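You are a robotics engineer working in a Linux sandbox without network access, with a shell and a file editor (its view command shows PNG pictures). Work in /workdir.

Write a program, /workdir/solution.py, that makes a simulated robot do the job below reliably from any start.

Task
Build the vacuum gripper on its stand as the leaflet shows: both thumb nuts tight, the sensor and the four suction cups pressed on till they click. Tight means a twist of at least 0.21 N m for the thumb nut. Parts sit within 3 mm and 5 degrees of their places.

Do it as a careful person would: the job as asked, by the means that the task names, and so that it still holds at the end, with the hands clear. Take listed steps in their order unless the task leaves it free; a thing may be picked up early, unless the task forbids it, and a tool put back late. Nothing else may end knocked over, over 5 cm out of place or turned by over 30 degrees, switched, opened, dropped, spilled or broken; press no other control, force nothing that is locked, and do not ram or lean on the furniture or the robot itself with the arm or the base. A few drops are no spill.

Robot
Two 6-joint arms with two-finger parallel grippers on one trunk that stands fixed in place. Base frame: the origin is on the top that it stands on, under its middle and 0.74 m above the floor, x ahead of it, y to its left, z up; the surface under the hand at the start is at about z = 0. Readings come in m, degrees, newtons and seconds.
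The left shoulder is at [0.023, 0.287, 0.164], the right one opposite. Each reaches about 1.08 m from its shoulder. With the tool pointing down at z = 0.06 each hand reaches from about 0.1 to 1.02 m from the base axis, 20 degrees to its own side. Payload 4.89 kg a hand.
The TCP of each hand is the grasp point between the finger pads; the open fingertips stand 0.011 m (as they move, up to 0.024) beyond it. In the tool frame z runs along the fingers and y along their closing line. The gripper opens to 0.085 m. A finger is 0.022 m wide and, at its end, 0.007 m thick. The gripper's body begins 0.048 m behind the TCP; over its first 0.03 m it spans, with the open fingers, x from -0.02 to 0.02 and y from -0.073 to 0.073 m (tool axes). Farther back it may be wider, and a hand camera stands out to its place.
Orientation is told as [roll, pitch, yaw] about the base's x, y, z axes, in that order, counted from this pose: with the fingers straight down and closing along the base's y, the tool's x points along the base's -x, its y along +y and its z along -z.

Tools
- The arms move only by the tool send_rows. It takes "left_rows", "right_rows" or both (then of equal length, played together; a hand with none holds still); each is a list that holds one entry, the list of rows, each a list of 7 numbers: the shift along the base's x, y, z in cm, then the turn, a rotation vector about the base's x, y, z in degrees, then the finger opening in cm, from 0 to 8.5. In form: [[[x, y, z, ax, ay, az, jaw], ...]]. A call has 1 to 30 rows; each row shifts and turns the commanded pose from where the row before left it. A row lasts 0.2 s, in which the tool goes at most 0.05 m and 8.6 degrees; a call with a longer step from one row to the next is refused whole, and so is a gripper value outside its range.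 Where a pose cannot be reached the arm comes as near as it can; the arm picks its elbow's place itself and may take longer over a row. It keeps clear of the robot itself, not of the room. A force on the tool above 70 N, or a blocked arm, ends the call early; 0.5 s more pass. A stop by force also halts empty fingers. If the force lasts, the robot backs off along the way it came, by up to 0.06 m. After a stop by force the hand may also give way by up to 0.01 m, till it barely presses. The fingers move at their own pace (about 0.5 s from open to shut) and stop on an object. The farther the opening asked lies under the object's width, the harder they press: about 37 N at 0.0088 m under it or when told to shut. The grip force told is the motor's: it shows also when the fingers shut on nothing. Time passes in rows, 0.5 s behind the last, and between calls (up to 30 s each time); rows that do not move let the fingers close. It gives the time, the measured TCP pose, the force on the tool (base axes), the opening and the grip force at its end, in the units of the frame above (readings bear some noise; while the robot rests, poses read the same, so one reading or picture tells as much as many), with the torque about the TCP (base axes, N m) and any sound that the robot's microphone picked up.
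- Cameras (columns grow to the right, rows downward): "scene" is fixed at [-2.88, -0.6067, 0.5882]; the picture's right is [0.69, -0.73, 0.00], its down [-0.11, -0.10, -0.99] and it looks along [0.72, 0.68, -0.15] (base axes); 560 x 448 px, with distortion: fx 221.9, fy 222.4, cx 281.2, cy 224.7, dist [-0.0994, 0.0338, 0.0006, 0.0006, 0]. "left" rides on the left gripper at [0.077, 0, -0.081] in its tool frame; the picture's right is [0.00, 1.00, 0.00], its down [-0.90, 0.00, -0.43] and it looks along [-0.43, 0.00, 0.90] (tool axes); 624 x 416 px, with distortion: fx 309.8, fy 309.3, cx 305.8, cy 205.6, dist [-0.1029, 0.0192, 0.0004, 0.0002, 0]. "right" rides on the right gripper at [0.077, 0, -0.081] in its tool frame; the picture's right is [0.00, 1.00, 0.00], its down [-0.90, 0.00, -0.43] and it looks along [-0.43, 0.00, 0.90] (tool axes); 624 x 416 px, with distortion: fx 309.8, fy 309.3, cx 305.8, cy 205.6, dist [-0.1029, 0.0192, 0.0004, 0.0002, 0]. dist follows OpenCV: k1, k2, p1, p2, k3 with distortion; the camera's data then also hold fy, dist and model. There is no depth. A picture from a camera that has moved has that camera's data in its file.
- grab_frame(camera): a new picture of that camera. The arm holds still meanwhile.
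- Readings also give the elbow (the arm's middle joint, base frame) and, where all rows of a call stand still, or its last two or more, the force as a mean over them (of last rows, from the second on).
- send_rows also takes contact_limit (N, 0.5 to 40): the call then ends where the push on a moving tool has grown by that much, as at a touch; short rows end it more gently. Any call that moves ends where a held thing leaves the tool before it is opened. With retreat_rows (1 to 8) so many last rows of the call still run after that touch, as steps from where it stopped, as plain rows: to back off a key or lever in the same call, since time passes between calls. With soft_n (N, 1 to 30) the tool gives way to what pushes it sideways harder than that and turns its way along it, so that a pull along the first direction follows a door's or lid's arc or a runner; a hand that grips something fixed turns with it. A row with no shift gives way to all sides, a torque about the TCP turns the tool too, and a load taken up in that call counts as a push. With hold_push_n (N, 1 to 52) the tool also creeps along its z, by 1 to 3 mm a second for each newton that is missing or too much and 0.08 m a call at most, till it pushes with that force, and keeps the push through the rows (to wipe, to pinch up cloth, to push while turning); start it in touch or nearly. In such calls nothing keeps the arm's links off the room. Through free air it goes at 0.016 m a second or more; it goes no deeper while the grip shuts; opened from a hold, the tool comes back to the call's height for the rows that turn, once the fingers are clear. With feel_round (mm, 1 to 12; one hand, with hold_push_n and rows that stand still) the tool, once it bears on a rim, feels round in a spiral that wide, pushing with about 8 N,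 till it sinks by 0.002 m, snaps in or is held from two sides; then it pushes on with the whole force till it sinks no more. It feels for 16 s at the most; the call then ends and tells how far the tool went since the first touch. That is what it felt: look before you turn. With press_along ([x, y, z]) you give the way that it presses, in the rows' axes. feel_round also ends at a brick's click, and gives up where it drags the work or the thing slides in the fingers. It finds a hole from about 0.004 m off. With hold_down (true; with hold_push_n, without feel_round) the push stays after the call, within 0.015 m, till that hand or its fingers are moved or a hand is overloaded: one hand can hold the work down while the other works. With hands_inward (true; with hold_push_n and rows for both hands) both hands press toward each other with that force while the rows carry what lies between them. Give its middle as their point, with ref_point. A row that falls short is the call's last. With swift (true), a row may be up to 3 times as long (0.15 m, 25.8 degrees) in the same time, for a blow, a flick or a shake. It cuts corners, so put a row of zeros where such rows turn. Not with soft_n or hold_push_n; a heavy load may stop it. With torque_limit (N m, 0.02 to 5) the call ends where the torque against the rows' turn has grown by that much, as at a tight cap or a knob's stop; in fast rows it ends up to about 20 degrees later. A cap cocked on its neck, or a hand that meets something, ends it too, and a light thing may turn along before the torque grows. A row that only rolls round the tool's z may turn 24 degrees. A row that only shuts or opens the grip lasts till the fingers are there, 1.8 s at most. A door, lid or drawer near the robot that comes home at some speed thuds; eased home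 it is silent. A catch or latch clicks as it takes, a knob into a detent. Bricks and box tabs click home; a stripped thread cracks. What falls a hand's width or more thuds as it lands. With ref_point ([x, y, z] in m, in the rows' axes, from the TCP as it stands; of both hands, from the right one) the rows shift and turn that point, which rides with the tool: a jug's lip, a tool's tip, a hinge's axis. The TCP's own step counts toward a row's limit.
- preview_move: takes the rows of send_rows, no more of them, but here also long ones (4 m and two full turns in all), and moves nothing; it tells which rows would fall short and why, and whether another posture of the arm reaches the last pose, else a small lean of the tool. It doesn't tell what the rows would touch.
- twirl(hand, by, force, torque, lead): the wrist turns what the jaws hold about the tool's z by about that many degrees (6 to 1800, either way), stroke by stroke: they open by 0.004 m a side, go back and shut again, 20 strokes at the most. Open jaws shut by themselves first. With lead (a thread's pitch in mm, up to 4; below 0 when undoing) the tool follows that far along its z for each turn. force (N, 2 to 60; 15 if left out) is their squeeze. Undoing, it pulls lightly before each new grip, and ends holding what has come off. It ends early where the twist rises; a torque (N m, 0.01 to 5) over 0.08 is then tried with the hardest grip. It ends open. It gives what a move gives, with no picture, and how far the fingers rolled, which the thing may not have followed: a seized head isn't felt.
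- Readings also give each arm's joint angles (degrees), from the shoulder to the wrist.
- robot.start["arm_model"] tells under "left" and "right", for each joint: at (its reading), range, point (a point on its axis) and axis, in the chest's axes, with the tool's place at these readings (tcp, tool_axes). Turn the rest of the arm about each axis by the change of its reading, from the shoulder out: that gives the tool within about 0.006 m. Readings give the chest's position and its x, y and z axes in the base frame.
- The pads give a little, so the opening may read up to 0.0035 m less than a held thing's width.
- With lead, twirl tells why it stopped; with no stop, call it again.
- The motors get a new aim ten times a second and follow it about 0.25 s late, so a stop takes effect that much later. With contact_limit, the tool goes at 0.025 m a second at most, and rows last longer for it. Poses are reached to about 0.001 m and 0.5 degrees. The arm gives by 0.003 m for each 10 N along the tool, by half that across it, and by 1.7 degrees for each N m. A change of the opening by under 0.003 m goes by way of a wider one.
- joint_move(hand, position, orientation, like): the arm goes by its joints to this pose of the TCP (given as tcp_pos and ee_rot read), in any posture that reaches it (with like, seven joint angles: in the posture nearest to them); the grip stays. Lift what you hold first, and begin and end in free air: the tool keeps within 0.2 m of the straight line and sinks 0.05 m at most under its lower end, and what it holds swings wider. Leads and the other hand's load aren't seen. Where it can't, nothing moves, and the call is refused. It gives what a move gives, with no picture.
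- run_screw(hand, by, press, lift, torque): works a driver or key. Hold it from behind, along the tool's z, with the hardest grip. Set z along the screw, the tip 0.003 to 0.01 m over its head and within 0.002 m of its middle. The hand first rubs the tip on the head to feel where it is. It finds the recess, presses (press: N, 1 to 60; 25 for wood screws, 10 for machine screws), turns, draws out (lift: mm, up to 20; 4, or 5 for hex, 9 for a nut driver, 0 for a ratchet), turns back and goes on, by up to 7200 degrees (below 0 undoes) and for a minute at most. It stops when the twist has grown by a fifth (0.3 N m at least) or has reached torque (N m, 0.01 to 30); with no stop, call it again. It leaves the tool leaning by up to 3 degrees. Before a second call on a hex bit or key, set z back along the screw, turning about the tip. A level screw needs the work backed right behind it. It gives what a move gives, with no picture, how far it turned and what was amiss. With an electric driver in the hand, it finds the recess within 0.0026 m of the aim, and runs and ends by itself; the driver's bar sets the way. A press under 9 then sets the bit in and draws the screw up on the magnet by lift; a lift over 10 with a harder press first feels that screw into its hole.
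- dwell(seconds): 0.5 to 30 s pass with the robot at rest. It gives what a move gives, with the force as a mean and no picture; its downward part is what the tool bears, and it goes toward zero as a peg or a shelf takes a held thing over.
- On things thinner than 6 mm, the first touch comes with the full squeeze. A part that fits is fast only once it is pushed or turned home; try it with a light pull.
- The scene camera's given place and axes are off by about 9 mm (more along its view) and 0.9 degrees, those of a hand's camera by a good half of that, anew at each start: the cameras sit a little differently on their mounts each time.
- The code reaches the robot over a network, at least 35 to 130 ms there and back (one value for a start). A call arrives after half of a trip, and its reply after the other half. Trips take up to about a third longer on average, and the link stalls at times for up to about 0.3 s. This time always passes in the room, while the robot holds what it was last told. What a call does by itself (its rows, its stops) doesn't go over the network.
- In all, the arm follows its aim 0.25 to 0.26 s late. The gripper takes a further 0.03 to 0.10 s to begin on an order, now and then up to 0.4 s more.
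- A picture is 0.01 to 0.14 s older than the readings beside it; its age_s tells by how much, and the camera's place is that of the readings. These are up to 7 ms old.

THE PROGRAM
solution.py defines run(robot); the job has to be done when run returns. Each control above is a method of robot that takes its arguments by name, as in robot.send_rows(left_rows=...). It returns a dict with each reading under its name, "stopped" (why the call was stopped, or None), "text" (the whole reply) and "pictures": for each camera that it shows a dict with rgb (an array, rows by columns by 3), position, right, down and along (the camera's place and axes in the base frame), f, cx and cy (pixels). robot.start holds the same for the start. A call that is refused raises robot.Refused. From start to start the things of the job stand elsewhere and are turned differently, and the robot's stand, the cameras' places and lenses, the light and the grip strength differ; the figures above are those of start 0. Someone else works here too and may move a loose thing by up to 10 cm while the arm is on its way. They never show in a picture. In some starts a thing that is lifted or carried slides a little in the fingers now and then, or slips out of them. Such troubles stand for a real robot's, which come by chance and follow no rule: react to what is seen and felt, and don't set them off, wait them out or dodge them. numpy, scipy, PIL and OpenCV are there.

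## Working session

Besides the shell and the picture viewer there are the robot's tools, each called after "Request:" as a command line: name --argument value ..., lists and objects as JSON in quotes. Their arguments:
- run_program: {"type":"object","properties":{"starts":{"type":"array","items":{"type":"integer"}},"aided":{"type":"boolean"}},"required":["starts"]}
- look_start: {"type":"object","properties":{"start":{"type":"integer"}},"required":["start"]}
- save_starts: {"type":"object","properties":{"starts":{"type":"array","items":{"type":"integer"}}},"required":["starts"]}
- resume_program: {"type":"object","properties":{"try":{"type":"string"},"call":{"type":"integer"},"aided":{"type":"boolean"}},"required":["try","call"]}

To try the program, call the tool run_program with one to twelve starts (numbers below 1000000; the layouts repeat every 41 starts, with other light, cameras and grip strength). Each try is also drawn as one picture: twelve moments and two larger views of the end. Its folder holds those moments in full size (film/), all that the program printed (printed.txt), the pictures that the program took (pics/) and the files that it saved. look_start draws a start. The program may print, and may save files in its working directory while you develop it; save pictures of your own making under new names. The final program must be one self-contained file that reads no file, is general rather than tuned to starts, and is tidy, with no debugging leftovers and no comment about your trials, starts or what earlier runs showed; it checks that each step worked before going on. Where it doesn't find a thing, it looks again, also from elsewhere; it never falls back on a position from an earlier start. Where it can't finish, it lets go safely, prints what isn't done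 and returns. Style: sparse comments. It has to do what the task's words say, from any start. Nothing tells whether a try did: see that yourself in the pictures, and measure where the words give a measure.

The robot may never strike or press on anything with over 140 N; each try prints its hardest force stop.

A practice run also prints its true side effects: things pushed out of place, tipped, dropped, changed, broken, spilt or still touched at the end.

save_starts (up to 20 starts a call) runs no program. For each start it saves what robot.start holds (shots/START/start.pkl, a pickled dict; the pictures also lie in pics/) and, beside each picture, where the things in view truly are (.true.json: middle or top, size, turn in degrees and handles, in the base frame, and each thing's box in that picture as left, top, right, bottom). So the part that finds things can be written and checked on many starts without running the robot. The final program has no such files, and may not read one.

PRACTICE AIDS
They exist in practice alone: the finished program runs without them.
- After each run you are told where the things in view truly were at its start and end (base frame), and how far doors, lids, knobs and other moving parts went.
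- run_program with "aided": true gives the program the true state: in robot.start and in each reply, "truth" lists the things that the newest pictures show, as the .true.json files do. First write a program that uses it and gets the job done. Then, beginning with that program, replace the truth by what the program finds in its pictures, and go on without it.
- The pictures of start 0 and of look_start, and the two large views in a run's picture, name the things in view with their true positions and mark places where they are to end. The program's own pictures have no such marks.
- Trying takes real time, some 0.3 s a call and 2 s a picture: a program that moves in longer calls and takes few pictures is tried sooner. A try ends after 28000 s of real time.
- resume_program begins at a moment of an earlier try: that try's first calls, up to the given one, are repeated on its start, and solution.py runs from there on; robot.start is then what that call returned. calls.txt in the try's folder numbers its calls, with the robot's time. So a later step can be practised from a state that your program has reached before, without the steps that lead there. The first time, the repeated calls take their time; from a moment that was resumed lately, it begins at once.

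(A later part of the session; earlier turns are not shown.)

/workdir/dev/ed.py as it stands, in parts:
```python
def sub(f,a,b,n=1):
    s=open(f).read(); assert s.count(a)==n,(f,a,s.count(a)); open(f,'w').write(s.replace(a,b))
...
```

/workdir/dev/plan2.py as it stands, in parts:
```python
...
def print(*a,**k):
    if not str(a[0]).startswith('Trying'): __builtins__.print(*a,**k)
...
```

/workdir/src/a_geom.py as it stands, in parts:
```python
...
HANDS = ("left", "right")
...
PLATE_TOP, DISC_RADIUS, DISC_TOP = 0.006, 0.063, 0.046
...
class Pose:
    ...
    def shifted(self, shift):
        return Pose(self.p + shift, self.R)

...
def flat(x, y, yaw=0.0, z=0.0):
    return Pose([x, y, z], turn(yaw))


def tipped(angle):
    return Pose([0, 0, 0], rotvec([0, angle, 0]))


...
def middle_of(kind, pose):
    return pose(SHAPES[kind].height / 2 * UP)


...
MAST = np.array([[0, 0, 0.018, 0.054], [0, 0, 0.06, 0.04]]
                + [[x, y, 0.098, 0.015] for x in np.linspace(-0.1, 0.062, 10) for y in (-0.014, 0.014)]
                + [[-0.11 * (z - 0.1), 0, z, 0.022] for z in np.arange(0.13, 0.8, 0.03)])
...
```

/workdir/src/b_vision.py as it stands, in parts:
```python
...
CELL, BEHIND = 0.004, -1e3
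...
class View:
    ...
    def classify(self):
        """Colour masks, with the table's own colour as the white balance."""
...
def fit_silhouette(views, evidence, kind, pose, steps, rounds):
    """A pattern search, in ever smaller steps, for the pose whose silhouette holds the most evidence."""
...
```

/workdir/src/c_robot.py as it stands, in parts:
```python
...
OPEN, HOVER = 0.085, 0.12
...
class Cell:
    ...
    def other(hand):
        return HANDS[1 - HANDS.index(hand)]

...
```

View /workdir/pics/m.png

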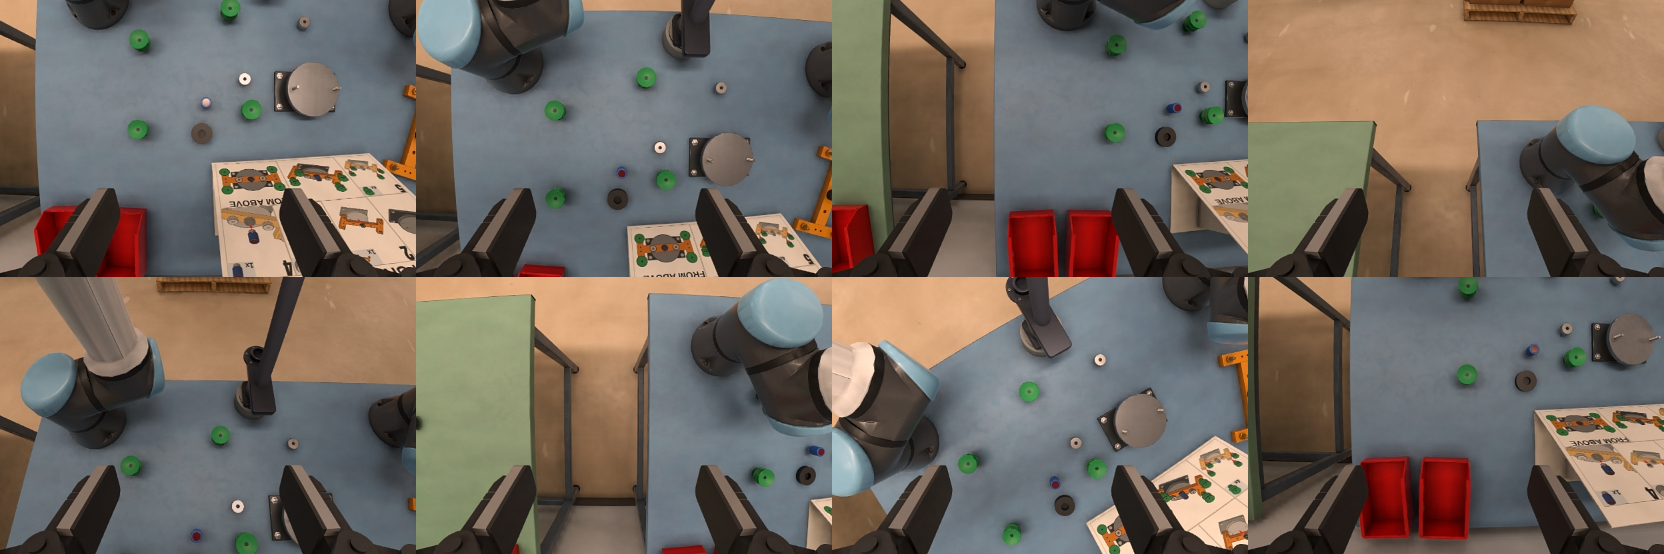

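```bash
cd /workdir && cat dev/ed.py && grep -n "bluish" -B25 -A25 src/b_vision.py | head -120 && grep -n "def find_fallen" -A75 src/b_vision.py && cat dev/q9.py dev/q10.py dev/q7.py
```

```text
def sub(f,a,b,n=1):
    s=open(f).read(); assert s.count(a)==n,(f,a,s.count(a)); open(f,'w').write(s.replace(a,b))
def between(f,a,b,new):
    s=open(f).read(); assert s.count(a)==1,(a,s.count(a)); i=s.index(a); j=s.index(b,i); open(f,'w').write(s[:i]+new+s[j:])
A,B,C,D=('/workdir/src/a_geom.py','/workdir/src/b_vision.py','/workdir/src/c_robot.py','/workdir/src/d_job.py')
51-            piece = piece[(piece != 16 * BEHIND).any(1)]
52-            if len(piece) > 2:
53-                cv2.fillConvexPoly(mask, cv2.convexHull(piece.astype(np.int32)), 1, shift=4)
54-        return mask
55-
56-    def beside(self, blocks):
57-        return 1 - self.cover([block_points(b) for b in blocks]) if blocks else 1
58-
59-    def free_of(self, centres, radii):
60-        """The pixels that the robot's spheres do not cover."""
61-        camera, rims = self.camera(), []
62-        margin = 0.003 if self.mount.any() else 0.009
63-        for centre, radius in zip(centres, radii):
64-            ray = centre - camera.p
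65-            if ray @ camera.R[:, 2] > 1.3 * radius:
66-                axes = np.linalg.svd(ray[None])[2][[1, 2, 0]]
67-                rim = centre + circle(0, 0, 0, 1.1 * radius + margin, 16)[0] @ axes
68-                if (camera.inverse()(rim)[:, 2] > 0.005).all():
69-                    rims.append(rim)
70-        return 1 - self.cover(rims).astype(np.float32)
71-
72-    def classify(self):
73-        """Colour masks, with the table's own colour as the white balance."""
74-        smooth = cv2.GaussianBlur(self.rgb, (0, 0), 0.8) + 2
75-        r, g, b = np.moveaxis(smooth, -1, 0)
76:        bluish = (b > 1.25 * r) & (b > g) & (g > r) & (b > 50)
77:        table = np.median(smooth[bluish], 0) if bluish.mean() > 0.02 else np.array([90, 115, 138])
78-        r, g, b = np.moveaxis(np.log(smooth / table), -1, 0)
79-        red, blue = r - g, b - g
80-        warm, violet = 0.75 * red - 0.66 * blue, 0.66 * red + 0.75 * blue
81-        grey = (warm > 0.11) & (warm < 0.55) & (abs(violet) < 0.13)
82-        masks = {
83-            "table": (abs(warm) < 0.11) & (abs(violet) < 0.08) & (abs(g) < 0.9),
84-            "grey": grey, "paper": grey & (g > 0.15),
85-            "green": (violet < -0.35) & (red < 0.1),
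86-            "orange": (red > 0.42) & (blue < -0.55) & (red < 1.1),
87-            "red": (red > 0.85) & (blue > -0.5),
88-            "blue": blue > 0.16,
89-        }
90-        masks = {name: mask * self.clear for name, mask in masks.items()}
91-        return dict(masks, clear=self.clear)
92-
93-    def sample(self, names, points):
94-        pixels = self.project(points).astype(np.float32)
95-        pixels = pixels.reshape(-1, pixels.shape[-2], 2)
96-        return [cv2.remap(self.colours[name], pixels, None, cv2.INTER_LINEAR).reshape(points.shape[:-1])
97-                for name in names]
98-
99-    def from_above(self, names, z):
100-        """The masks as maps of the table's grid, for things at height z."""
101-        return self.sample(names, np.dstack([GRID, np.full(GRID.shape[:2], z)]))
102-
329:def find_fallen(views, evidence, kind, near, levels):
330-    """A part's pose, whatever way up it lies on one of the levels. The frame may lie askew on other things."""
331-    shape = SHAPES[kind]
332-    spots = square(0.06, 0.003) + [*near[:2], 0]
333-    sizes = [int(1.6 * shape.radius * view.focal[0] / np.linalg.norm(near - view.camera().p)) | 1 for view in views]
334-    blurred = [cv2.blur(np.maximum(image, 0), (size, size)) for image, size in zip(evidence, sizes)]
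335-    steps = np.array([0.01, 0.01, 0, 0, 0, 0.2] if kind == "frame" else [0.004, 0.004, 0, 0, 0, 0.3])
336-    fits = []
337-    for level in levels:
338-        points = spots + (level + shape.height / 2) * UP
339-        votes = sum(map_coordinates(image, view.project(points).T[::-1], order=1)
340-                    for view, image in zip(views, blurred))
341-        point = points[(votes - 2 * np.linalg.norm(points - near, axis=1)).argmax()]
342-        for tilt in shape.tilts:
343-            for yaw in np.arange(8 if tilt % 180 or kind == "frame" else 1) * np.pi / 4:
344-                pose = flat(0, 0, yaw) @ tipped(np.radians(tilt))
345-                pose = laid(kind, pose.shifted(point - middle_of(kind, pose)), level)
346-                fits.append(fit_silhouette(views, evidence, kind, pose, steps, 2))
347-    fits = [fit_silhouette(views, evidence, kind, pose, steps / 3, 3) for _, pose in sorted(fits, key=first)[-4:]]
348-    pose = max(fits, key=first)[1]
349-    if kind == "frame":
350-        askew = fit_silhouette(views, evidence, kind, pose, np.array([0.006] * 3 + [0.1] * 3), 4)[1]
351-        fits = [refine(views, kind, *start, (6, 3, 1.5)) for start in ((pose, FLAT), (askew, FREE))]
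352-        return fits[fits[1][1] > fits[0][1] + 0.1][0]
353-    return pose
354-
355-
356-def stands_out(views, evidence, kind, pose):
357-    """Whether the pictures show the part's colour within its silhouette and little of it just outside."""
358-    middle = middle_of(kind, pose)
359-    rims = [view.cover([middle + 1.7 * (points_of(kind, pose) - middle)])
360-            - view.cover([middle + 1.2 * (points_of(kind, pose) - middle)]) for view in views]
361-    outside = np.mean([cv2.mean(np.maximum(image, 0), rim)[0] for image, rim in zip(evidence, rims)])
362-    return silhouette_score(views, evidence, kind, pose) - outside > 0.3
363-
364-
365-def find_patches(view, image, kind, on_table):
366-    """Places where the evidence shows something of about a part's size."""
367-    mask = cv2.morphologyEx((image > 0.6).astype(np.uint8), cv2.MORPH_OPEN, np.ones((3, 3)))
368-    _, _, stats, centres = cv2.connectedComponentsWithStats(cv2.dilate(mask, np.ones((3, 3))))
369-    for area, centre in zip(stats[1:, cv2.CC_STAT_AREA], centres[1:]):
370-        point = view.onto(*centre, 0.018)
371-        if area > 40 and on_table(point):
372-            expected = view.cover([piece + point * [1, 1, 0] for piece in pieces_of(kind)]).sum()
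373-            around = view.sample(["table", "orange"], circle(*point, SHAPES[kind].radius + 0.015, 48)[0])
374-            if 0.2 * expected < area < 2.5 * expected and (kind != "nut" or sum(around).mean() > 0.35):
375-                yield point
376-
377-
378-def kernel(inside, extent, yaw=0.0):
379-    """An averaging kernel over the region inside(x, y), turned by yaw."""
380-    n = int(extent / CELL) + 1
381-    a, b = CELL * np.mgrid[-n:n + 1, -n:n + 1]
382-    mask = inside(np.cos(yaw) * a + np.sin(yaw) * b, np.cos(yaw) * b - np.sin(yaw) * a).astype(np.float32)
383-    return mask / mask.sum()
384-
385-
386-def mean_over(image, weights):
387-    return cv2.filter2D(image, -1, weights, borderType=cv2.BORDER_CONSTANT)
388-
389-
390-def find_small(view):
391-    """Cups, nuts, the sensor and its rest: patches of their colour and size with bare table round them."""
392-    found = []
393-    eye = view.camera().p
394-    for kind, colour, z, radius in (("cup", "green", 0.028, 0.023), ("sensor", "blue", 0.027, 0.0125),
395-                                    ("nut", "grey", 0.014, 0.015), ("rest", "grey", 0.008, 0.026)):
396-        mask = cv2.morphologyEx(view.colours[colour].astype(np.uint8), cv2.MORPH_CLOSE, np.ones((3, 3), np.uint8))
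397-        for contour in cv2.findContours(mask, cv2.RETR_EXTERNAL, cv2.CHAIN_APPROX_SIMPLE)[0]:
398-            cv2.fillPoly(mask, [cv2.convexHull(contour) if kind == "sensor" else contour], 1)
399-        depth = cv2.GaussianBlur(cv2.distanceTransform(mask, cv2.DIST_L2, cv2.DIST_MASK_PRECISE), (0, 0), 0.7)
400-        for row, column in np.argwhere((depth > 3) & (depth == maximum_filter(depth, 11))):
401-            point = view.onto(column, row, z)
402-            steep = apart(point, eye) / eye[2]
403-            size = (depth[row, column] + 0.3) * view.camera().inverse()(point)[2] / view.focal[0] / radius
404-            if steep > 1.3 or not 0.7 < size < 1.35:
__name__='y'
exec(open('/workdir/dev/q7.py').read())
views,bench,sp,mounts=survey('/workdir/runs/067_start182')
for v in (views[:6],views[:10],views):
    L=find_leaflet(v,bench); print(len(v),L.score,L.pose.p,np.degrees(L.pose.yaw))
P,s=refine(views,'leaflet',L.pose,FLAT,(5,3,1.5)); print(P.p,np.degrees(P.yaw),s)
paper,table=blend(views,['paper','table'],0.0)
m=(np.dstack([table,paper,paper])*255).astype(np.uint8); m=cv2.resize(m,(1248,776))
cv2.imwrite('/workdir/pics/m.png',np.vstack([m,np.hstack([views[2].rgb.astype(np.uint8)[...,::-1],paint(views[2])])]))
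__name__='y'
exec(open('/workdir/dev/q7.py').read())
run='/workdir/runs/067_start149'
if not os.path.exists('/tmp/s149.pkl'):
    views,bench,sp,mounts=survey(run); pickle.dump((sp.p,sp.R,mounts),open('/tmp/s149.pkl','wb'))
p,R,mounts=pickle.load(open('/tmp/s149.pkl','rb')); sp=Pose(p,R); fr=sp.raised(DISC_TOP)
known=blocks_of('stand',sp)+blocks_of('frame',fr)+[b for x in (-.05,.05) for b in blocks_of('nut',fr@flat(x,0,z=BAR_TOP))]
def V(n):
    p=mkview(f'{run}/pics/{n}.png'); T=camera_of(p)@CAM.inverse(); b=gripper_balls(0.085); return View(p,mounts[n[4:]],(T(b[:,:3]),b[:,3]))
for ns in (('317_left','320_left','323_left','326_left'),('340_right','343_right','346_right','349_right'),('383_right','386_right','389_right','393_right')):
    views=[V(n) for n in ns]; ev=[v.evidence('sensor',known,[]) for v in views]
    pose=find_fallen(views,ev,'sensor',np.array([0.296,-0.01,0.08]),[0,0.006,0.046,0.062,0.0655,0.069])
    d=lambda w,p:print(round(w),middle_of('sensor',p),round(np.degrees(p.tilt)),round(np.degrees(np.arctan2(*p.R[1::-1,2]))),round(silhouette_score(views,ev,'sensor',p),2))
    d(*fit_silhouette(views,ev,'sensor',pose,np.zeros(6),0)); d(*fit_silhouette(views,ev,'sensor',pose,np.array([0.004]*3+[0.5]*3),4))
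    mid=middle_of('sensor',pose); t0=time.time()
    st=[flat(0,0,y)@tipped(1.0) for y in np.arange(4)*np.pi/2]
    d(*max([fit_silhouette(views,ev,'sensor',s.shifted(mid-middle_of('sensor',s)),np.array([0.004]*3+[0.4]*3),3) for s in st],key=first)); print('  t',time.time()-t0)
import sys,os
ARGV=sys.argv; MAIN=__name__=='__main__'
__name__='x'
exec(open('/workdir/dev/pairs.py').read())
def truth(n):
    for f in glob.glob(f'/workdir/shots/{n%41}/**/*.true.json',recursive=True):
        for t in json.load(open(f))['things']:
            if t['name']=='leaflet': return t
def survey(run):
    mounts={h:np.zeros(6) for h in HANDS}; look=[]; cal={h:[] for h in HANDS}
    for png in sorted((p for p in glob.glob(run+'/pics/*.png') if '/000_' not in p),key=lambda p:int(p.split('/')[-1].split('_')[0])):
        p=mkview(png); h=png.split('_')[-1][:-4]; T=camera_of(p)@CAM.inverse(); b=gripper_balls(0.085)
        v=View(p,mounts[h],(T(b[:,:3]),b[:,3]))
        if T.p[2]>0.39 and not cal['right']: look.append(v)
        elif len(cal[h])<6 and (h=='left' or not cal['left']): cal[h].append(v)
        else: break
    st=find_stand(look); bench=find_bench(look,st.pose)
    sp=locate(min(look,key=lambda v:apart(v.camera().p,st.pose.p)),'stand',st.pose,0.018,np.radians(np.arange(0,180,5)))[0]
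    for h in HANDS[::-1]:
        fits=[(v,*locate(v,'stand',sp,0.022,np.radians([-4,0,4]))) for v in cal[h]]; fits=[f for f in fits if f[2]>0.3]
        sp,s=calibrate([f[0] for f in fits],[f[1] for f in fits],'stand')
    return look,bench,sp,mounts
if MAIN:
  t0=time.time()
  for run in sorted(glob.glob('/workdir/runs/06[04]*')+glob.glob('/workdir/runs/05[12]*'))[::-1][int(ARGV[1])::2]:
    n=int(run.split('start')[1]); t=truth(n)
    if not t or time.time()-t0>60: continue
    views,bench,sp,mounts=survey(run); L=find_leaflet(views,bench)
    mid=t['centre']; T=flat(mid[0],mid[1],np.radians(t['yaw']+90))@flat(-0.0965,0)
    P,s=refine(views,'leaflet',L.pose,FLAT,(5,3,1.5))
    e=lambda p:(1e3*(T.inverse()@p)(np.array([[0,-0.2,0],[0,0.2,0]]))[:,0]).round(1)
    print(n,len(views),round(L.score,2),e(L.pose),round(1e3*(T.inverse()@L.pose).p[1]),'->',e(P),round(1e3*(T.inverse()@P).p[1]),round(s,2),t.get('size'),flush=True)
```

```bash
cd /workdir && sed -n 1,45p src/b_vision.py && grep -n "View(" src/*.py && grep -n "mounts\|\.mount" src/c_robot.py src/d_job.py && grep -n "class Hand" -A40 src/c_robot.py | head -90; grep -n "Missing" src/*.py; ls runs/067_start182/pics | head -5; ls shots | wc -l; ls shots/0 shots/0/pics
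```

```text
# ---------------------------------------------------------------- vision

CELL, BEHIND = 0.004, -1e3
GRID = np.stack(np.meshgrid(np.arange(-0.32, 0.86, CELL), np.arange(-0.95, 0.95, CELL), indexing="ij"), -1)
Seen = namedtuple("Seen", "kind pose score")
first = itemgetter(0)


def camera_of(picture):
    u, _, vt = np.linalg.svd(np.array([picture["right"], picture["down"], picture["along"]]).T)
    return Pose(picture["position"], u @ vt)


class View:
    """A hand camera's picture. The mount (shift and turn of the camera) is shared by all its views."""

    def __init__(self, picture, mount, robot_balls):
        self.rgb = picture["rgb"].astype(np.float32)
        self.given, self.mount = camera_of(picture), mount
        self.focal = np.array([picture["f"], picture["fy"]])
        self.middle, self.dist = np.array([picture["cx"], picture["cy"]]), picture["dist"]
        self.clear = self.free_of(*robot_balls)
        self.colours = self.classify()

    def camera(self, mount=None):
        mount = self.mount if mount is None else mount
        return self.given @ Pose(mount[:3], rotvec(mount[3:]))

    def project(self, points, mount=None):
        local = self.camera(mount).inverse()(points)
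        x, y = np.moveaxis(local[..., :2] / np.maximum(local[..., 2:], 1e-3), -1, 0)
        k1, k2, p1, p2 = self.dist[:4]
        r2 = x * x + y * y
        gain = 1 + k1 * np.minimum(r2, 2.5) + k2 * np.minimum(r2, 2.5) ** 2
        bent = np.stack([x * gain + 2 * p1 * x * y + p2 * (r2 + 2 * x * x),
                         y * gain + p1 * (r2 + 2 * y * y) + 2 * p2 * x * y], -1)
        return np.where(local[..., 2:] > 1e-3, bent * self.focal + self.middle, BEHIND)

    def onto(self, column, row, z):
        """The point at height z that a pixel shows."""
        camera = self.camera()
        pixel = (np.array([[[column, row]]], float) - self.middle) / self.focal
        ray = camera.R @ np.r_[cv2.undistortPoints(pixel, np.eye(3), np.array(self.dist, float)).ravel(), 1]
        return camera.p + ray * (z - camera.p[2]) / min(ray[2], -1e-3)

src/c_robot.py:286:        return View(picture, self.mounts[hand],
src/c_robot.py:31:        self.mounts = {hand: np.zeros(6) for hand in HANDS}
src/c_robot.py:286:        return View(picture, self.mounts[hand],
src/d_job.py:131:        self.mounts[hand][:] = 0
src/d_job.py:137:        LOG("calibrated", hand, len(fits), pose.p, np.degrees(pose.yaw), support, self.mounts[hand])
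src/d_job.py:682:        return ([("finding the stand and the parts", self.survey), ("the frame", self.mount_frame)]
src/a_geom.py:52:class Missing(Trouble):
src/d_job.py:464:                raise Missing(f"no loose {kind} is in sight")
src/d_job.py:676:                searches_left -= isinstance(trouble, Missing)
000_left.json
000_left.png
000_right.json
000_right.png
000_scene.json
32
shots/0:
pics
start.pkl

shots/0/pics:
000_left.json
000_left.png
000_left.true.json
000_right.json
000_right.png
000_right.true.json
000_scene.json
000_scene.png
000_scene.true.json
```

```bash
cd /workdir && sed -n 22,45p src/c_robot.py; sed -n 275,290p src/c_robot.py; sed -n 655,720p src/d_job.py; grep -n "cannot be gripped\|does not lie" -B6 -A2 src/d_job.py; cat > dev/q11.py <<'E'
import glob,cv2,numpy as np
rows=[]
for f in sorted(glob.glob('/workdir/runs/0[56]*/pics/000_left.png')+glob.glob('/workdir/runs/0[56]*/pics/000_right.png')):
    s=cv2.GaussianBlur(cv2.imread(f)[...,::-1].astype(np.float32),(0,0),0.8)[::3,::3]+2
    r,g,b=np.moveaxis(s,-1,0)
    m=(b>1.25*r)&(b>g)&(g>r)&(b>50); t=np.median(s[m],0) if m.any() else np.ones(3)
    m2=(b>0.95*r)&(b>0.9*g)&(g>0.95*r)&(b>50); t2=np.median(s[m2],0)
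    t3=np.median(s.reshape(-1,3),0)
    rows.append((t2[2]/t2[0],f[14:],m.mean(),t[2]/t[0],m2.mean(),t2[2]/t2[1],t2[1]/t2[0],np.percentile(b/r,80)))
rows.sort()
for r in rows[:16]+rows[16::14]: print(*[round(float(x),2) if not isinstance(x,str) else x for x in r])
print(len(rows), sorted(round(r[2],2) for r in rows)[:12])
E
python3 dev/q11.py
```

```text
    return (distances - radii[:, None] - other_radii).min((1, 2))


class Cell:
    """The robot, what it knows of the table, and moves that keep clear of it."""

    def __init__(self, robot):
        self.robot, self.state = robot, robot.start
        self.arms = {hand: Arm(hand, robot.start) for hand in HANDS}
        self.mounts = {hand: np.zeros(6) for hand in HANDS}
        self.jaws = dict.fromkeys(HANDS, OPEN)
        self.loads = dict.fromkeys(HANDS)  # held things, their poses in the tool's axes
        self.things = []
        self.lost = None  # a thing that has to be looked for, at its last known pose
        # Cautious guesses until the table has been seen:
        self.furniture = [block(flat(0, 0), 0.8, 0, 0.5, 2, 0, 0, 0.27)]
        self.furniture += [b for y in (-0.4, 0, 0.4) for b in blocks_of("leaflet", flat(-0.05, y, np.pi))]
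        self.walls = [wall(flat(0, 0), max(0.6, *(self.tool(hand).p[0] + 0.08 for hand in HANDS))),
                      wall(flat(0, 0, np.pi), 0.2)]
        self.sounds = []
        self.misses = []  # stances that did not work out
        self.dead_ends = []  # stances to which there is no way
        self.random = np.random.default_rng(0)

                    choices.append(Stance(cost, hand, pose, load, park))
                    if robot > slack:
                        break
            found += sorted(choices, key=first)[:1]
        return sorted(found, key=first)

    def look(self, hand, at_load=False):
        picture = self.robot.grab_frame(camera=hand)["pictures"][hand]
        own, other = self.body(hand), self.body(self.other(hand))
        if at_load:
            own = [part[:len(Arm.RADII) + len(gripper_balls(0))] for part in own]
        return View(picture, self.mounts[hand],
                    (np.vstack([own[0], other[0], MAST[:, :3]]), np.r_[own[1], other[1], MAST[:, 3]]))


                    self.lost = self.let_go(hand, tool @ load.pose, loose=True)

    def regroup(self):
        """Empties the hands and finds what has been lost."""
        for hand in HANDS:
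            if self.loads[hand]:
                self.put_down(hand)
        if self.lost:
            self.search(self.lost.kind, self.lost)
            self.lost = None

    def attempt(self, step, *arguments):
        self.dead_ends.clear()
        searches_left = SEARCHES
        for tries_left in range(TRIES)[::-1]:
            try:
                self.regroup()
                return step(*arguments)
            except Trouble as trouble:
                LOG("TROUBLE", trouble)
                self.recover()
                searches_left -= isinstance(trouble, Missing)
                if not (tries_left and searches_left):
                    raise
                print(f"Trying again: {trouble}.")

    def steps(self):
        return ([("finding the stand and the parts", self.survey), ("the frame", self.mount_frame)]
                + [(f"thumb nut {i}", self.screw_nut, x) for i, x in enumerate((-STUD_X, STUD_X), 1)]
                + [("the sensor", self.press_sensor)]
                + [(f"suction cup {i + 1}", self.press_cup, i) for i in range(len(BARBS))]
                + [("the last look", self.check_result)])

    def stand_back(self):
        for hand in HANDS:
            with suppress(Trouble):
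                if self.loads[hand]:
                    self.put_down(hand, takers=())
            with suppress(Trouble):
                if self.loads[hand]:
                    self.shift(hand, -self.tool(hand).p[2], 0.004, contact_limit=4)
                    self.let_go(hand, self.tool(hand) @ self.loads[hand].pose, loose=True)
        self.recover()


def run(robot):
    job = Job(robot)
    steps = job.steps()
    try:
        while steps:
            CHECKPOINT(job, steps)
            job.attempt(*steps[0][1:])
            steps.pop(0)
        print("The vacuum gripper is built.")
    except Trouble as trouble:
        print(f"Stopped: {trouble}. Not done: {', '.join(step[0] for step in steps)}.")
    job.stand_back()


258-        else:
259-            pose, support = before, silhouette_score([view], [self.evidence(view, kind, thing)], kind, before)
260-            good = support > -0.4
261-        LOG("measure", kind, before.p, pose.p, round(support, 2), good)
262-        if not good or thing not in self.things:
263-            self.lost = thing
264:            raise Trouble(f"the {kind} does not lie as it did")
265-        thing.pose, thing.score = pose, 2.0
266-        return apart(before.p, pose.p)
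--
417-            options = [(tool.shifted(behind), None) for tool in compress(tools, free)]
418-            for stance in self.stances(HANDS, options, self.blocks(), LIFTS, **tight):
419-                if self.stances([stance.hand], [(stance.pose.shifted(way[-1]), None)], blocks, **tight):
420-                    yield stance, way[-1]
421-
422-    def push_out(self, thing):
423:        """Pushes a part out of a corner in which it cannot be gripped."""
424-        for stance, stroke in islice(self.pushes(thing), 12):
425-            LOG("push", thing.kind, middle_of(thing.kind, thing.pose), stroke, 180 - round(np.degrees(stance.pose.tilt)))
--
479-                continue
480-            hand = self.pick(part, self.any_grasps)
481-            load = self.loads[hand]
482-            if load.kind == "frame" and abs(load.pose.inverse().p[0]) < 0.025 and self.placings([hand], load, seat):
483-                return hand
484-            self.put_down(hand, takers)
485:        raise Trouble(f"the {kind} cannot be gripped as it is needed")
486-
487-
--
595-            views = views or self.views_of(hand, self.frame.pose.p + BAR_TOP * UP, FRAME_SHOTS)
596-        if not views:
597-            raise Trouble("no free view of the frame")
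598-        pose, support = refine(views, "frame", self.frame.pose, FLAT, (4, 2, 1.5))
599-        LOG("frame", self.frame.pose.step_to(pose), support)
600-        if support < 0.45:
601:            raise Trouble("the frame does not lie on the stand as it should")
602-        self.frame.pose, self.frame.score = pose, support
603-
0.99 067_start163/pics/000_left.png 0.25 1.5 0.66 0.96 1.04 1.46
1.06 051_start82/pics/000_left.png 0.04 1.5 0.42 1.05 1.01 1.03
1.09 064_start123/pics/000_right.png 0.22 1.53 0.64 1.06 1.03 1.41
1.09 051_start89/pics/000_left.png 0.19 1.55 0.82 1.06 1.03 1.21
1.09 066_start130/pics/000_left.png 0.15 1.41 0.37 1.09 1.0 1.01
1.1 067_start145/pics/000_right.png 0.27 1.5 0.65 1.06 1.03 1.47
1.13 067_start176/pics/000_right.png 0.25 1.54 0.63 1.08 1.05 1.48
1.13 066_start140/pics/000_right.png 0.15 1.6 0.75 1.07 1.06 1.13
1.15 067_start182/pics/000_right.png 0.0 1.39 0.31 1.06 1.08 1.12
1.15 060_start115/pics/000_left.png 0.2 1.54 0.58 1.1 1.05 1.2
1.16 067_start156/pics/000_left.png 0.21 1.47 0.58 1.08 1.07 1.37
1.17 060_start135/pics/000_right.png 0.24 1.66 0.68 1.09 1.07 1.56
1.18 060_start104/pics/000_right.png 0.25 1.36 0.57 1.09 1.08 1.32
1.22 052_start100/pics/000_right.png 0.03 1.26 0.27 1.09 1.12 1.2
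1.22 053_start100/pics/000_right.png 0.03 1.26 0.27 1.09 1.12 1.2
1.22 051_start84/pics/000_left.png 0.28 1.72 0.84 1.13 1.09 1.69
1.23 052_start99/pics/000_right.png 0.14 1.43 0.31 1.1 1.11 0.97
1.33 060_start106/pics/000_right.png 0.34 1.45 0.55 1.09 1.22 1.44
1.36 052_start103/pics/000_right.png 0.28 1.44 0.48 1.12 1.21 1.42
1.38 067_start162/pics/000_right.png 0.33 1.43 0.58 1.14 1.21 1.42
1.4 052_start96/pics/000_left.png 0.36 1.42 0.45 1.15 1.22 1.42
1.43 050_start56/pics/000_left.png 0.38 1.44 0.48 1.14 1.25 1.43
1.44 067_start167/pics/000_right.png 0.33 1.45 0.39 1.13 1.28 1.44
1.47 067_start145/pics/000_left.png 0.33 1.53 0.49 1.16 1.27 1.53
1.49 066_start131/pics/000_right.png 0.39 1.57 0.69 1.18 1.26 1.56
1.53 067_start176/pics/000_left.png 0.36 1.58 0.63 1.2 1.27 1.58
1.59 066_start139/pics/000_right.png 0.42 1.63 0.55 1.24 1.28 1.62
164 [np.float64(0.0), np.float64(0.03), np.float64(0.03), np.float64(0.04), np.float64(0.14), np.float64(0.14), np.float64(0.15), np.float64(0.15), np.float64(0.19), np.float64(0.2), np.float64(0.21), np.float64(0.21)]
```

```bash
cd /workdir && cat > /tmp/e.py <<'E'
exec(open('dev/ed.py').read())
sub(B,'''    """A hand camera's picture. The mount (shift and turn of the camera) is shared by all its views."""

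    def __init__(self, picture, mount, robot_balls):
''','''    """A hand camera's picture. The mount (shift and turn of the camera) is shared by all its views."""

    def __init__(self, picture, mount, robot_balls, tint=TABLE_TINT):
''')
sub(B,"self.colours = self.classify()","self.colours = self.classify(tint)")
sub(B,'''    def classify(self):''','''    def classify(self, tint):''')
sub(B,'''        r, g, b = np.moveaxis(smooth, -1, 0)
        bluish''','''        cast = min(1.0, tint / TABLE_TINT) ** np.array([-0.5, 0, 0.5])
        r, g, b = np.moveaxis(smooth / cast, -1, 0)
        bluish''')
sub(B,"else np.array([90, 115, 138])","else cast * [90, 115, 138]")
sub(B,'''CELL, BEHIND = 0.004, -1e3
''','''CELL, BEHIND = 0.004, -1e3
TABLE_TINT = 1.42  # the table's blue over its red; a camera that shows less has a warm cast
''')
sub(B,'''class View:
''','''def tint_of(picture):
    """Blue over red in the bluest large part of a picture, which as a rule is the table."""
    r, _, b = np.moveaxis(cv2.blur(picture["rgb"].astype(np.float32), (5, 5))[::4, ::4] + 2, -1, 0)
    return max(0.8, np.percentile((b > 50) * b / r, 85))


class View:
''')
sub(C,'''        self.jaws = dict.fromkeys(HANDS, OPEN)
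''','''        self.tints = {hand: [] for hand in HANDS}
        self.jaws = dict.fromkeys(HANDS, OPEN)
''')
sub(C,'''        return View(picture, self.mounts[hand],
                    (np.vstack([own[0], other[0], MAST[:, :3]]), np.r_[own[1], other[1], MAST[:, 3]]))
''','''        self.tints[hand].append(tint_of(picture))
        balls = np.vstack([own[0], other[0], MAST[:, :3]]), np.r_[own[1], other[1], MAST[:, 3]]
        return View(picture, self.mounts[hand], balls, np.percentile(self.tints[hand][:12], 75))
''')
sub(B,'''    """A part's pose, whatever way up it lies on one of the levels. The frame may lie askew on other things."""''','''    """A part's pose, whatever way up it lies on one of the levels or askew on other things."""''')
sub(B,'''    pose = max(fits, key=first)[1]
    if kind == "frame":
        askew''','''    worth, pose = max(fits, key=first)
    if kind == "frame":
        askew''')
sub(B,'''        return fits[fits[1][1] > fits[0][1] + 0.1][0]
    return pose
''','''        return fits[fits[1][1] > fits[0][1] + 0.1][0]
    middle = middle_of(kind, pose)
    if kind == "sensor" and middle[2] > DISC_TOP:
        starts = [flat(0, 0, yaw) @ tipped(1.0) for yaw in np.arange(4) * np.pi / 2]
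        askew = max((fit_silhouette(views, evidence, kind, start.shifted(middle - middle_of(kind, start)),
                                    np.array([0.004] * 3 + [0.4] * 3), 3) for start in starts), key=first)
        if askew[0] > 1.06 * abs(worth):
            return askew[1]
    return pose
''')
E
python3 /tmp/e.py && python3 dev/final.py; cat dev/pairs.py | head -20; cat > dev/q12.py <<'E'
import glob,cv2,numpy as np,sys
sys.path.insert(0,'/workdir'); import solution as S
out=[]
for run in sorted(glob.glob('/workdir/runs/06[467]*')+glob.glob('/workdir/runs/052_start100')+glob.glob('/workdir/runs/051_start82')):
  for h in ('left','right'):
    fs=sorted((p for p in glob.glob(run+f'/pics/*_{h}.png') if '/000_' not in p),key=lambda p:int(p.split('/')[-1].split('_')[0]))[:12]
    t=[S.tint_of({'rgb':cv2.imread(f)[...,::-1]}) for f in fs]
    if t:
      u=[np.percentile(t[:i+1],75) for i in range(len(t))]
      out.append((round(min(u),2),run[14:],h,np.round(t,2).tolist()))
for o in sorted(out)[:14]: print(o)
E
timeout 60 python3 dev/q12.py; sed -n 236,266p src/d_job.py
```

```text
unused ['run']
long [] lines 1858
exec(open('/workdir/dev/lib.py').read())
CAM=Pose([0.077,0,-0.081],camera_of(dict(position=[0,0,0],right=[0,1,0],down=[-0.9027,0,-0.4305],along=[-0.4305,0,0.9027])).R)
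def mkview(p):
    j=json.load(open(p[:-3]+'json')); j['rgb']=cv2.imread(p)[...,::-1]
    return j
def toolview(j,kind):
    w={'frame':0.034,'nut':0.0295,'sensor':0.0245,'cup':0.045}[kind]; b=gripper_balls(w)
    jj=dict(j,position=CAM.p,right=CAM.R[:,0],down=CAM.R[:,1],along=CAM.R[:,2])
    return View(jj,np.full(6,1e-9),(b[:,:3],b[:,3]))
def pairs(runs):
    for run in runs:
        ps=sorted((p for p in glob.glob(run+'/pics/*.png') if '/000_' not in p),key=lambda p:int(p.split('/')[-1].split('_')[0]))
        T=[camera_of(json.load(open(p[:-3]+'json')))@CAM.inverse() for p in ps]
        for i in range(len(ps)-1):
            a,b=T[i],T[i+1]
            if a.R[2,2]>-0.995 or b.R[2,2]>-0.995: continue
            for kind,za,zb in (('frame',0.0275,0.1225),('nut',0.029,0.124),('sensor',0.040,0.139),('cup',0.035,0.140)):
                if abs(a.p[2]-za)<0.0024 and abs(b.p[2]-zb)<0.004:
                    if kind in('frame','nut'):
                        im=cv2.imread(ps[i])[60:120,285:325].mean((0,1))
(np.float32(1.16), '067_start182', 'right', [1.159999966621399, 1.1799999475479126, 1.159999966621399, 0.8600000143051147, 1.159999966621399, 1.159999966621399, 1.1799999475479126, 1.149999976158142, 1.1799999475479126, 1.1699999570846558, 1.190000057220459, 1.1699999570846558])
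(np.float32(1.24), '052_start100', 'right', [1.2400000095367432, 1.25, 1.2300000190734863, 1.25, 1.2300000190734863, 1.25, 1.2400000095367432, 1.2400000095367432, 1.2300000190734863, 1.2599999904632568, 1.25, 1.2599999904632568])
(np.float32(1.35), '066_start134', 'left', [1.3600000143051147, 1.350000023841858, 1.340000033378601, 1.350000023841858, 1.350000023841858, 1.3600000143051147, 1.3600000143051147, 1.350000023841858, 1.350000023841858, 1.3600000143051147, 1.3700000047683716, 1.3700000047683716])
(np.float32(1.36), '051_start82', 'right', [1.3600000143051147, 1.3899999856948853, 1.3700000047683716, 1.399999976158142, 1.3799999952316284, 1.3899999856948853, 1.3899999856948853, 1.3799999952316284, 1.3700000047683716, 1.399999976158142, 1.399999976158142, 1.409999966621399])
(np.float32(1.37), '052_start100', 'left', [1.3700000047683716, 1.3700000047683716, 1.3700000047683716, 1.3700000047683716, 1.3799999952316284, 1.3799999952316284, 1.3600000143051147, 1.3700000047683716, 1.3700000047683716, 1.3600000143051147, 1.3700000047683716, 1.350000023841858])
(np.float32(1.38), '064_start121', 'left', [1.3799999952316284, 1.3899999856948853, 1.3799999952316284, 1.399999976158142, 1.399999976158142, 1.409999966621399, 1.3799999952316284, 1.399999976158142, 1.3899999856948853, 1.3899999856948853, 1.3899999856948853, 1.3899999856948853])
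(np.float32(1.39), '064_start116', 'right', [1.3899999856948853, 1.399999976158142, 1.3799999952316284, 1.4199999570846558, 1.409999966621399, 1.4199999570846558, 1.399999976158142, 1.399999976158142, 1.3899999856948853, 1.4199999570846558, 1.4199999570846558, 1.4199999570846558])
(np.float32(1.39), '066_start137', 'right', [1.3899999856948853, 1.409999966621399, 1.3899999856948853, 1.409999966621399, 1.399999976158142, 1.409999966621399, 1.399999976158142, 1.399999976158142, 1.3899999856948853, 1.399999976158142, 1.399999976158142, 1.399999976158142])
(np.float32(1.42), '066_start129', 'right', [1.4199999570846558, 1.4299999475479126, 1.409999966621399, 1.4500000476837158, 1.4500000476837158, 1.440000057220459, 1.4299999475479126, 1.4299999475479126, 1.4299999475479126, 1.4500000476837158, 1.4500000476837158, 1.4600000381469727])
(np.float32(1.43), '064_start122', 'left', [1.4299999475479126, 1.4500000476837158, 1.440000057220459, 1.4600000381469727, 1.4500000476837158, 1.4700000286102295, 1.4500000476837158, 1.4500000476837158, 1.4500000476837158, 1.4700000286102295, 1.4700000286102295, 1.4800000190734863])
(np.float32(1.43), '064_start127', 'right', [1.4299999475479126, 1.4500000476837158, 1.4199999570846558, 1.4600000381469727, 1.440000057220459, 1.4600000381469727, 1.4500000476837158, 1.4500000476837158, 1.4299999475479126, 1.4600000381469727, 1.4600000381469727, 1.4500000476837158])
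(np.float32(1.44), '067_start167', 'right', [1.440000057220459, 1.4600000381469727, 1.440000057220459, 1.4700000286102295, 1.4600000381469727, 1.4600000381469727, 1.4500000476837158, 1.4500000476837158, 1.440000057220459, 1.4800000190734863, 1.4700000286102295, 1.4900000095367432])
(np.float32(1.45), '064_start117', 'right', [1.4500000476837158, 1.4700000286102295, 1.440000057220459, 1.4800000190734863, 1.4700000286102295, 1.4800000190734863, 1.4700000286102295, 1.4700000286102295, 1.4600000381469727, 1.4900000095367432, 1.4900000095367432, 1.4900000095367432])
(np.float32(1.45), '064_start122', 'right', [1.4500000476837158, 1.4700000286102295, 1.440000057220459, 1.4800000190734863, 1.4800000190734863, 1.4800000190734863, 1.4600000381469727, 1.4600000381469727, 1.4500000476837158, 1.440000057220459, 1.4700000286102295, 1.4500000476837158])
            stances = self.grasps(thing, HANDS, blocks, LEANS[:6]) or self.grasps(thing, HANDS, blocks, LEANS[6:])
        for ending in (2, None):
            stances = stances or self.grasps(thing, HANDS, blocks, LEANS, ending, rough=True)
        return stances

    def placings(self, hands, load, seat, *without, slack=0.0):
        """The stances in which a hand with this load sets it on a seat."""
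        middle = Pose(middle_of(load.kind, seat))
        tool = middle.inverse() @ seat @ load.pose.inverse()
        yaws = YAWS[::12] if load.kind == "frame" else YAWS
        options = [(middle @ flat(0, 0, yaw) @ tool, load) for yaw in yaws]
        return self.stances(hands, options, self.blocks(*without), LIFTS, slack=slack)

    def measure(self, hand, thing, spread):
        """Looks at a loose part from above; gives how far it lies from where it was thought to be."""
        view = self.look(hand)
        kind, before = thing.kind, thing.pose
        self.note(view)
        if thing.pose.upright:
            turns = np.radians([-6, -3, 0, 3, 6]) if kind == "frame" and spread > 0.01 else (0.0,)
            pose, support = locate(view, kind, thing.pose, spread, turns)
            good = support > max(0.5, locate(view, kind, overturned(kind, pose), 0.006)[1] if kind == "nut" else 0)
        else:
            pose, support = before, silhouette_score([view], [self.evidence(view, kind, thing)], kind, before)
            good = support > -0.4
        LOG("measure", kind, before.p, pose.p, round(support, 2), good)
        if not good or thing not in self.things:
            self.lost = thing
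            raise Trouble(f"the {kind} does not lie as it did")
        thing.pose, thing.score = pose, 2.0
        return apart(before.p, pose.p)
```

```bash
cd /workdir && sed -i 's/v=View(p,mounts\[h\],(T(b\[:,:3\]),b\[:,3\]))/tints[h].append(tint_of(p)); v=View(p,mounts[h],(T(b[:,:3]),b[:,3]),np.percentile(tints[h][:12],75))/; s/look=\[\]; cal=/look=[]; tints={h:[] for h in HANDS}; cal=/' dev/q7.py && (timeout 50 python3 dev/q9.py & timeout 50 python3 dev/q10.py; wait)
```

```text
6 0.8466464281082153 [0.46  0.078 0.   ] 2.5
10 0.8466464281082153 [0.46  0.078 0.   ] 2.5
16 0.8400302529335022 [0.46  0.078 0.   ] 2.5
[0.4625 0.0769 0.    ] 2.9163592531106555 0.39652777777777776
3796 [ 0.2967 -0.0187  0.087 ] 61 -111 0.64
3796 [ 0.2967 -0.0187  0.087 ] 61 -111 0.64
3796 [ 0.2967 -0.0187  0.087 ] 61 -111 0.64
  t 0.34050703048706055
3431 [ 0.297  -0.0167  0.0875] 71 -110 0.65
3442 [ 0.2975 -0.0172  0.087 ] 73 -111 0.65
3426 [ 0.297  -0.0177  0.0875] 69 -109 0.65
  t 0.44405174255371094
3370 [ 0.297  -0.0167  0.0875] 71 -110 0.64
3386 [ 0.2975 -0.0172  0.087 ] 71 -114 0.65
3370 [ 0.297  -0.0177  0.0865] 71 -112 0.65
  t 0.4387352466583252
```

View /workdir/pics/m.png

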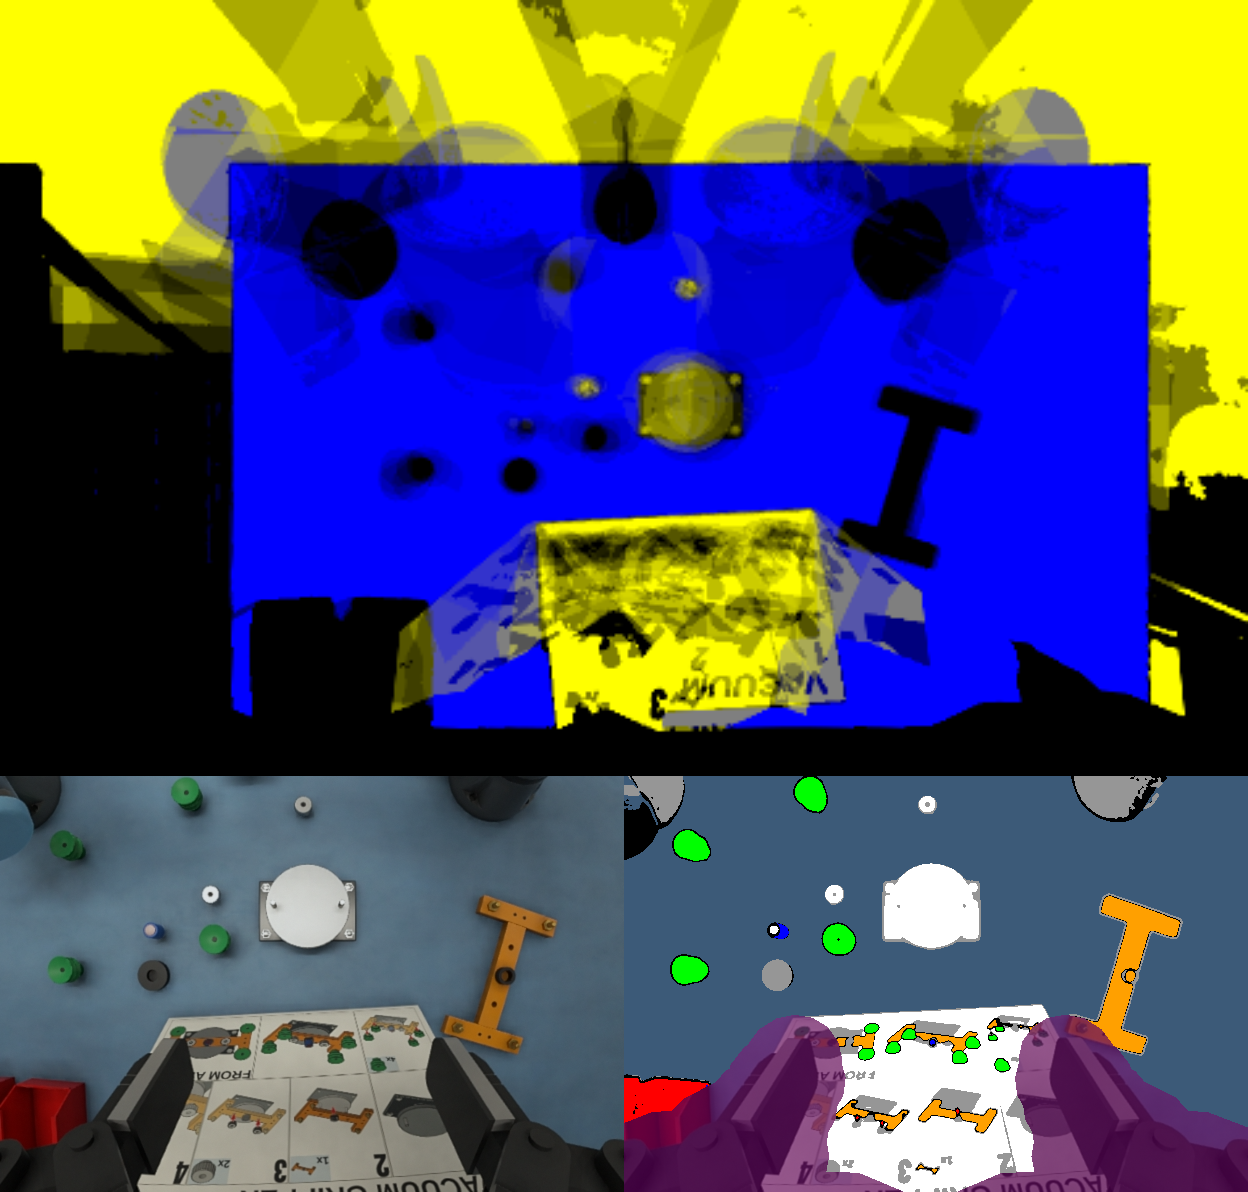

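```bash
cd /workdir && cp solution.py bak/sol_final5.py && cp -r src bak/src_068 && python3 -c "import solution" && diff bak/sol_final4.py solution.py
```

```text
373a374
> TABLE_TINT = 1.42  # the table's blue over its red; a camera that shows less has a warm cast
383a385,390
> def tint_of(picture):
>     """Blue over red in the bluest large part of a picture, which as a rule is the table."""
>     r, _, b = np.moveaxis(cv2.blur(picture["rgb"].astype(np.float32), (5, 5))[::4, ::4] + 2, -1, 0)
>     return max(0.8, np.percentile((b > 50) * b / r, 85))
> 
> 
387c394
<     def __init__(self, picture, mount, robot_balls):
---
>     def __init__(self, picture, mount, robot_balls, tint=TABLE_TINT):
393c400
<         self.colours = self.classify()
---
>         self.colours = self.classify(tint)
442c449
<     def classify(self):
---
>     def classify(self, tint):
445c452,453
<         r, g, b = np.moveaxis(smooth, -1, 0)
---
>         cast = min(1.0, tint / TABLE_TINT) ** np.array([-0.5, 0, 0.5])
>         r, g, b = np.moveaxis(smooth / cast, -1, 0)
447c455
<         table = np.median(smooth[bluish], 0) if bluish.mean() > 0.02 else np.array([90, 115, 138])
---
>         table = np.median(smooth[bluish], 0) if bluish.mean() > 0.02 else cast * [90, 115, 138]
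700c708
<     """A part's pose, whatever way up it lies on one of the levels. The frame may lie askew on other things."""
---
>     """A part's pose, whatever way up it lies on one of the levels or askew on other things."""
718c726
<     pose = max(fits, key=first)[1]
---
>     worth, pose = max(fits, key=first)
722a731,737
>     middle = middle_of(kind, pose)
>     if kind == "sensor" and middle[2] > DISC_TOP:
>         starts = [flat(0, 0, yaw) @ tipped(1.0) for yaw in np.arange(4) * np.pi / 2]
>         askew = max((fit_silhouette(views, evidence, kind, start.shifted(middle - middle_of(kind, start)),
>                                     np.array([0.004] * 3 + [0.4] * 3), 3) for start in starts), key=first)
>         if askew[0] > 1.06 * abs(worth):
>             return askew[1]
887a903
>         self.tints = {hand: [] for hand in HANDS}
1142,1143c1158,1160
<         return View(picture, self.mounts[hand],
<                     (np.vstack([own[0], other[0], MAST[:, :3]]), np.r_[own[1], other[1], MAST[:, 3]]))
---
>         self.tints[hand].append(tint_of(picture))
>         balls = np.vstack([own[0], other[0], MAST[:, :3]]), np.r_[own[1], other[1], MAST[:, 3]]
>         return View(picture, self.mounts[hand], balls, np.percentile(self.tints[hand][:12], 75))
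```

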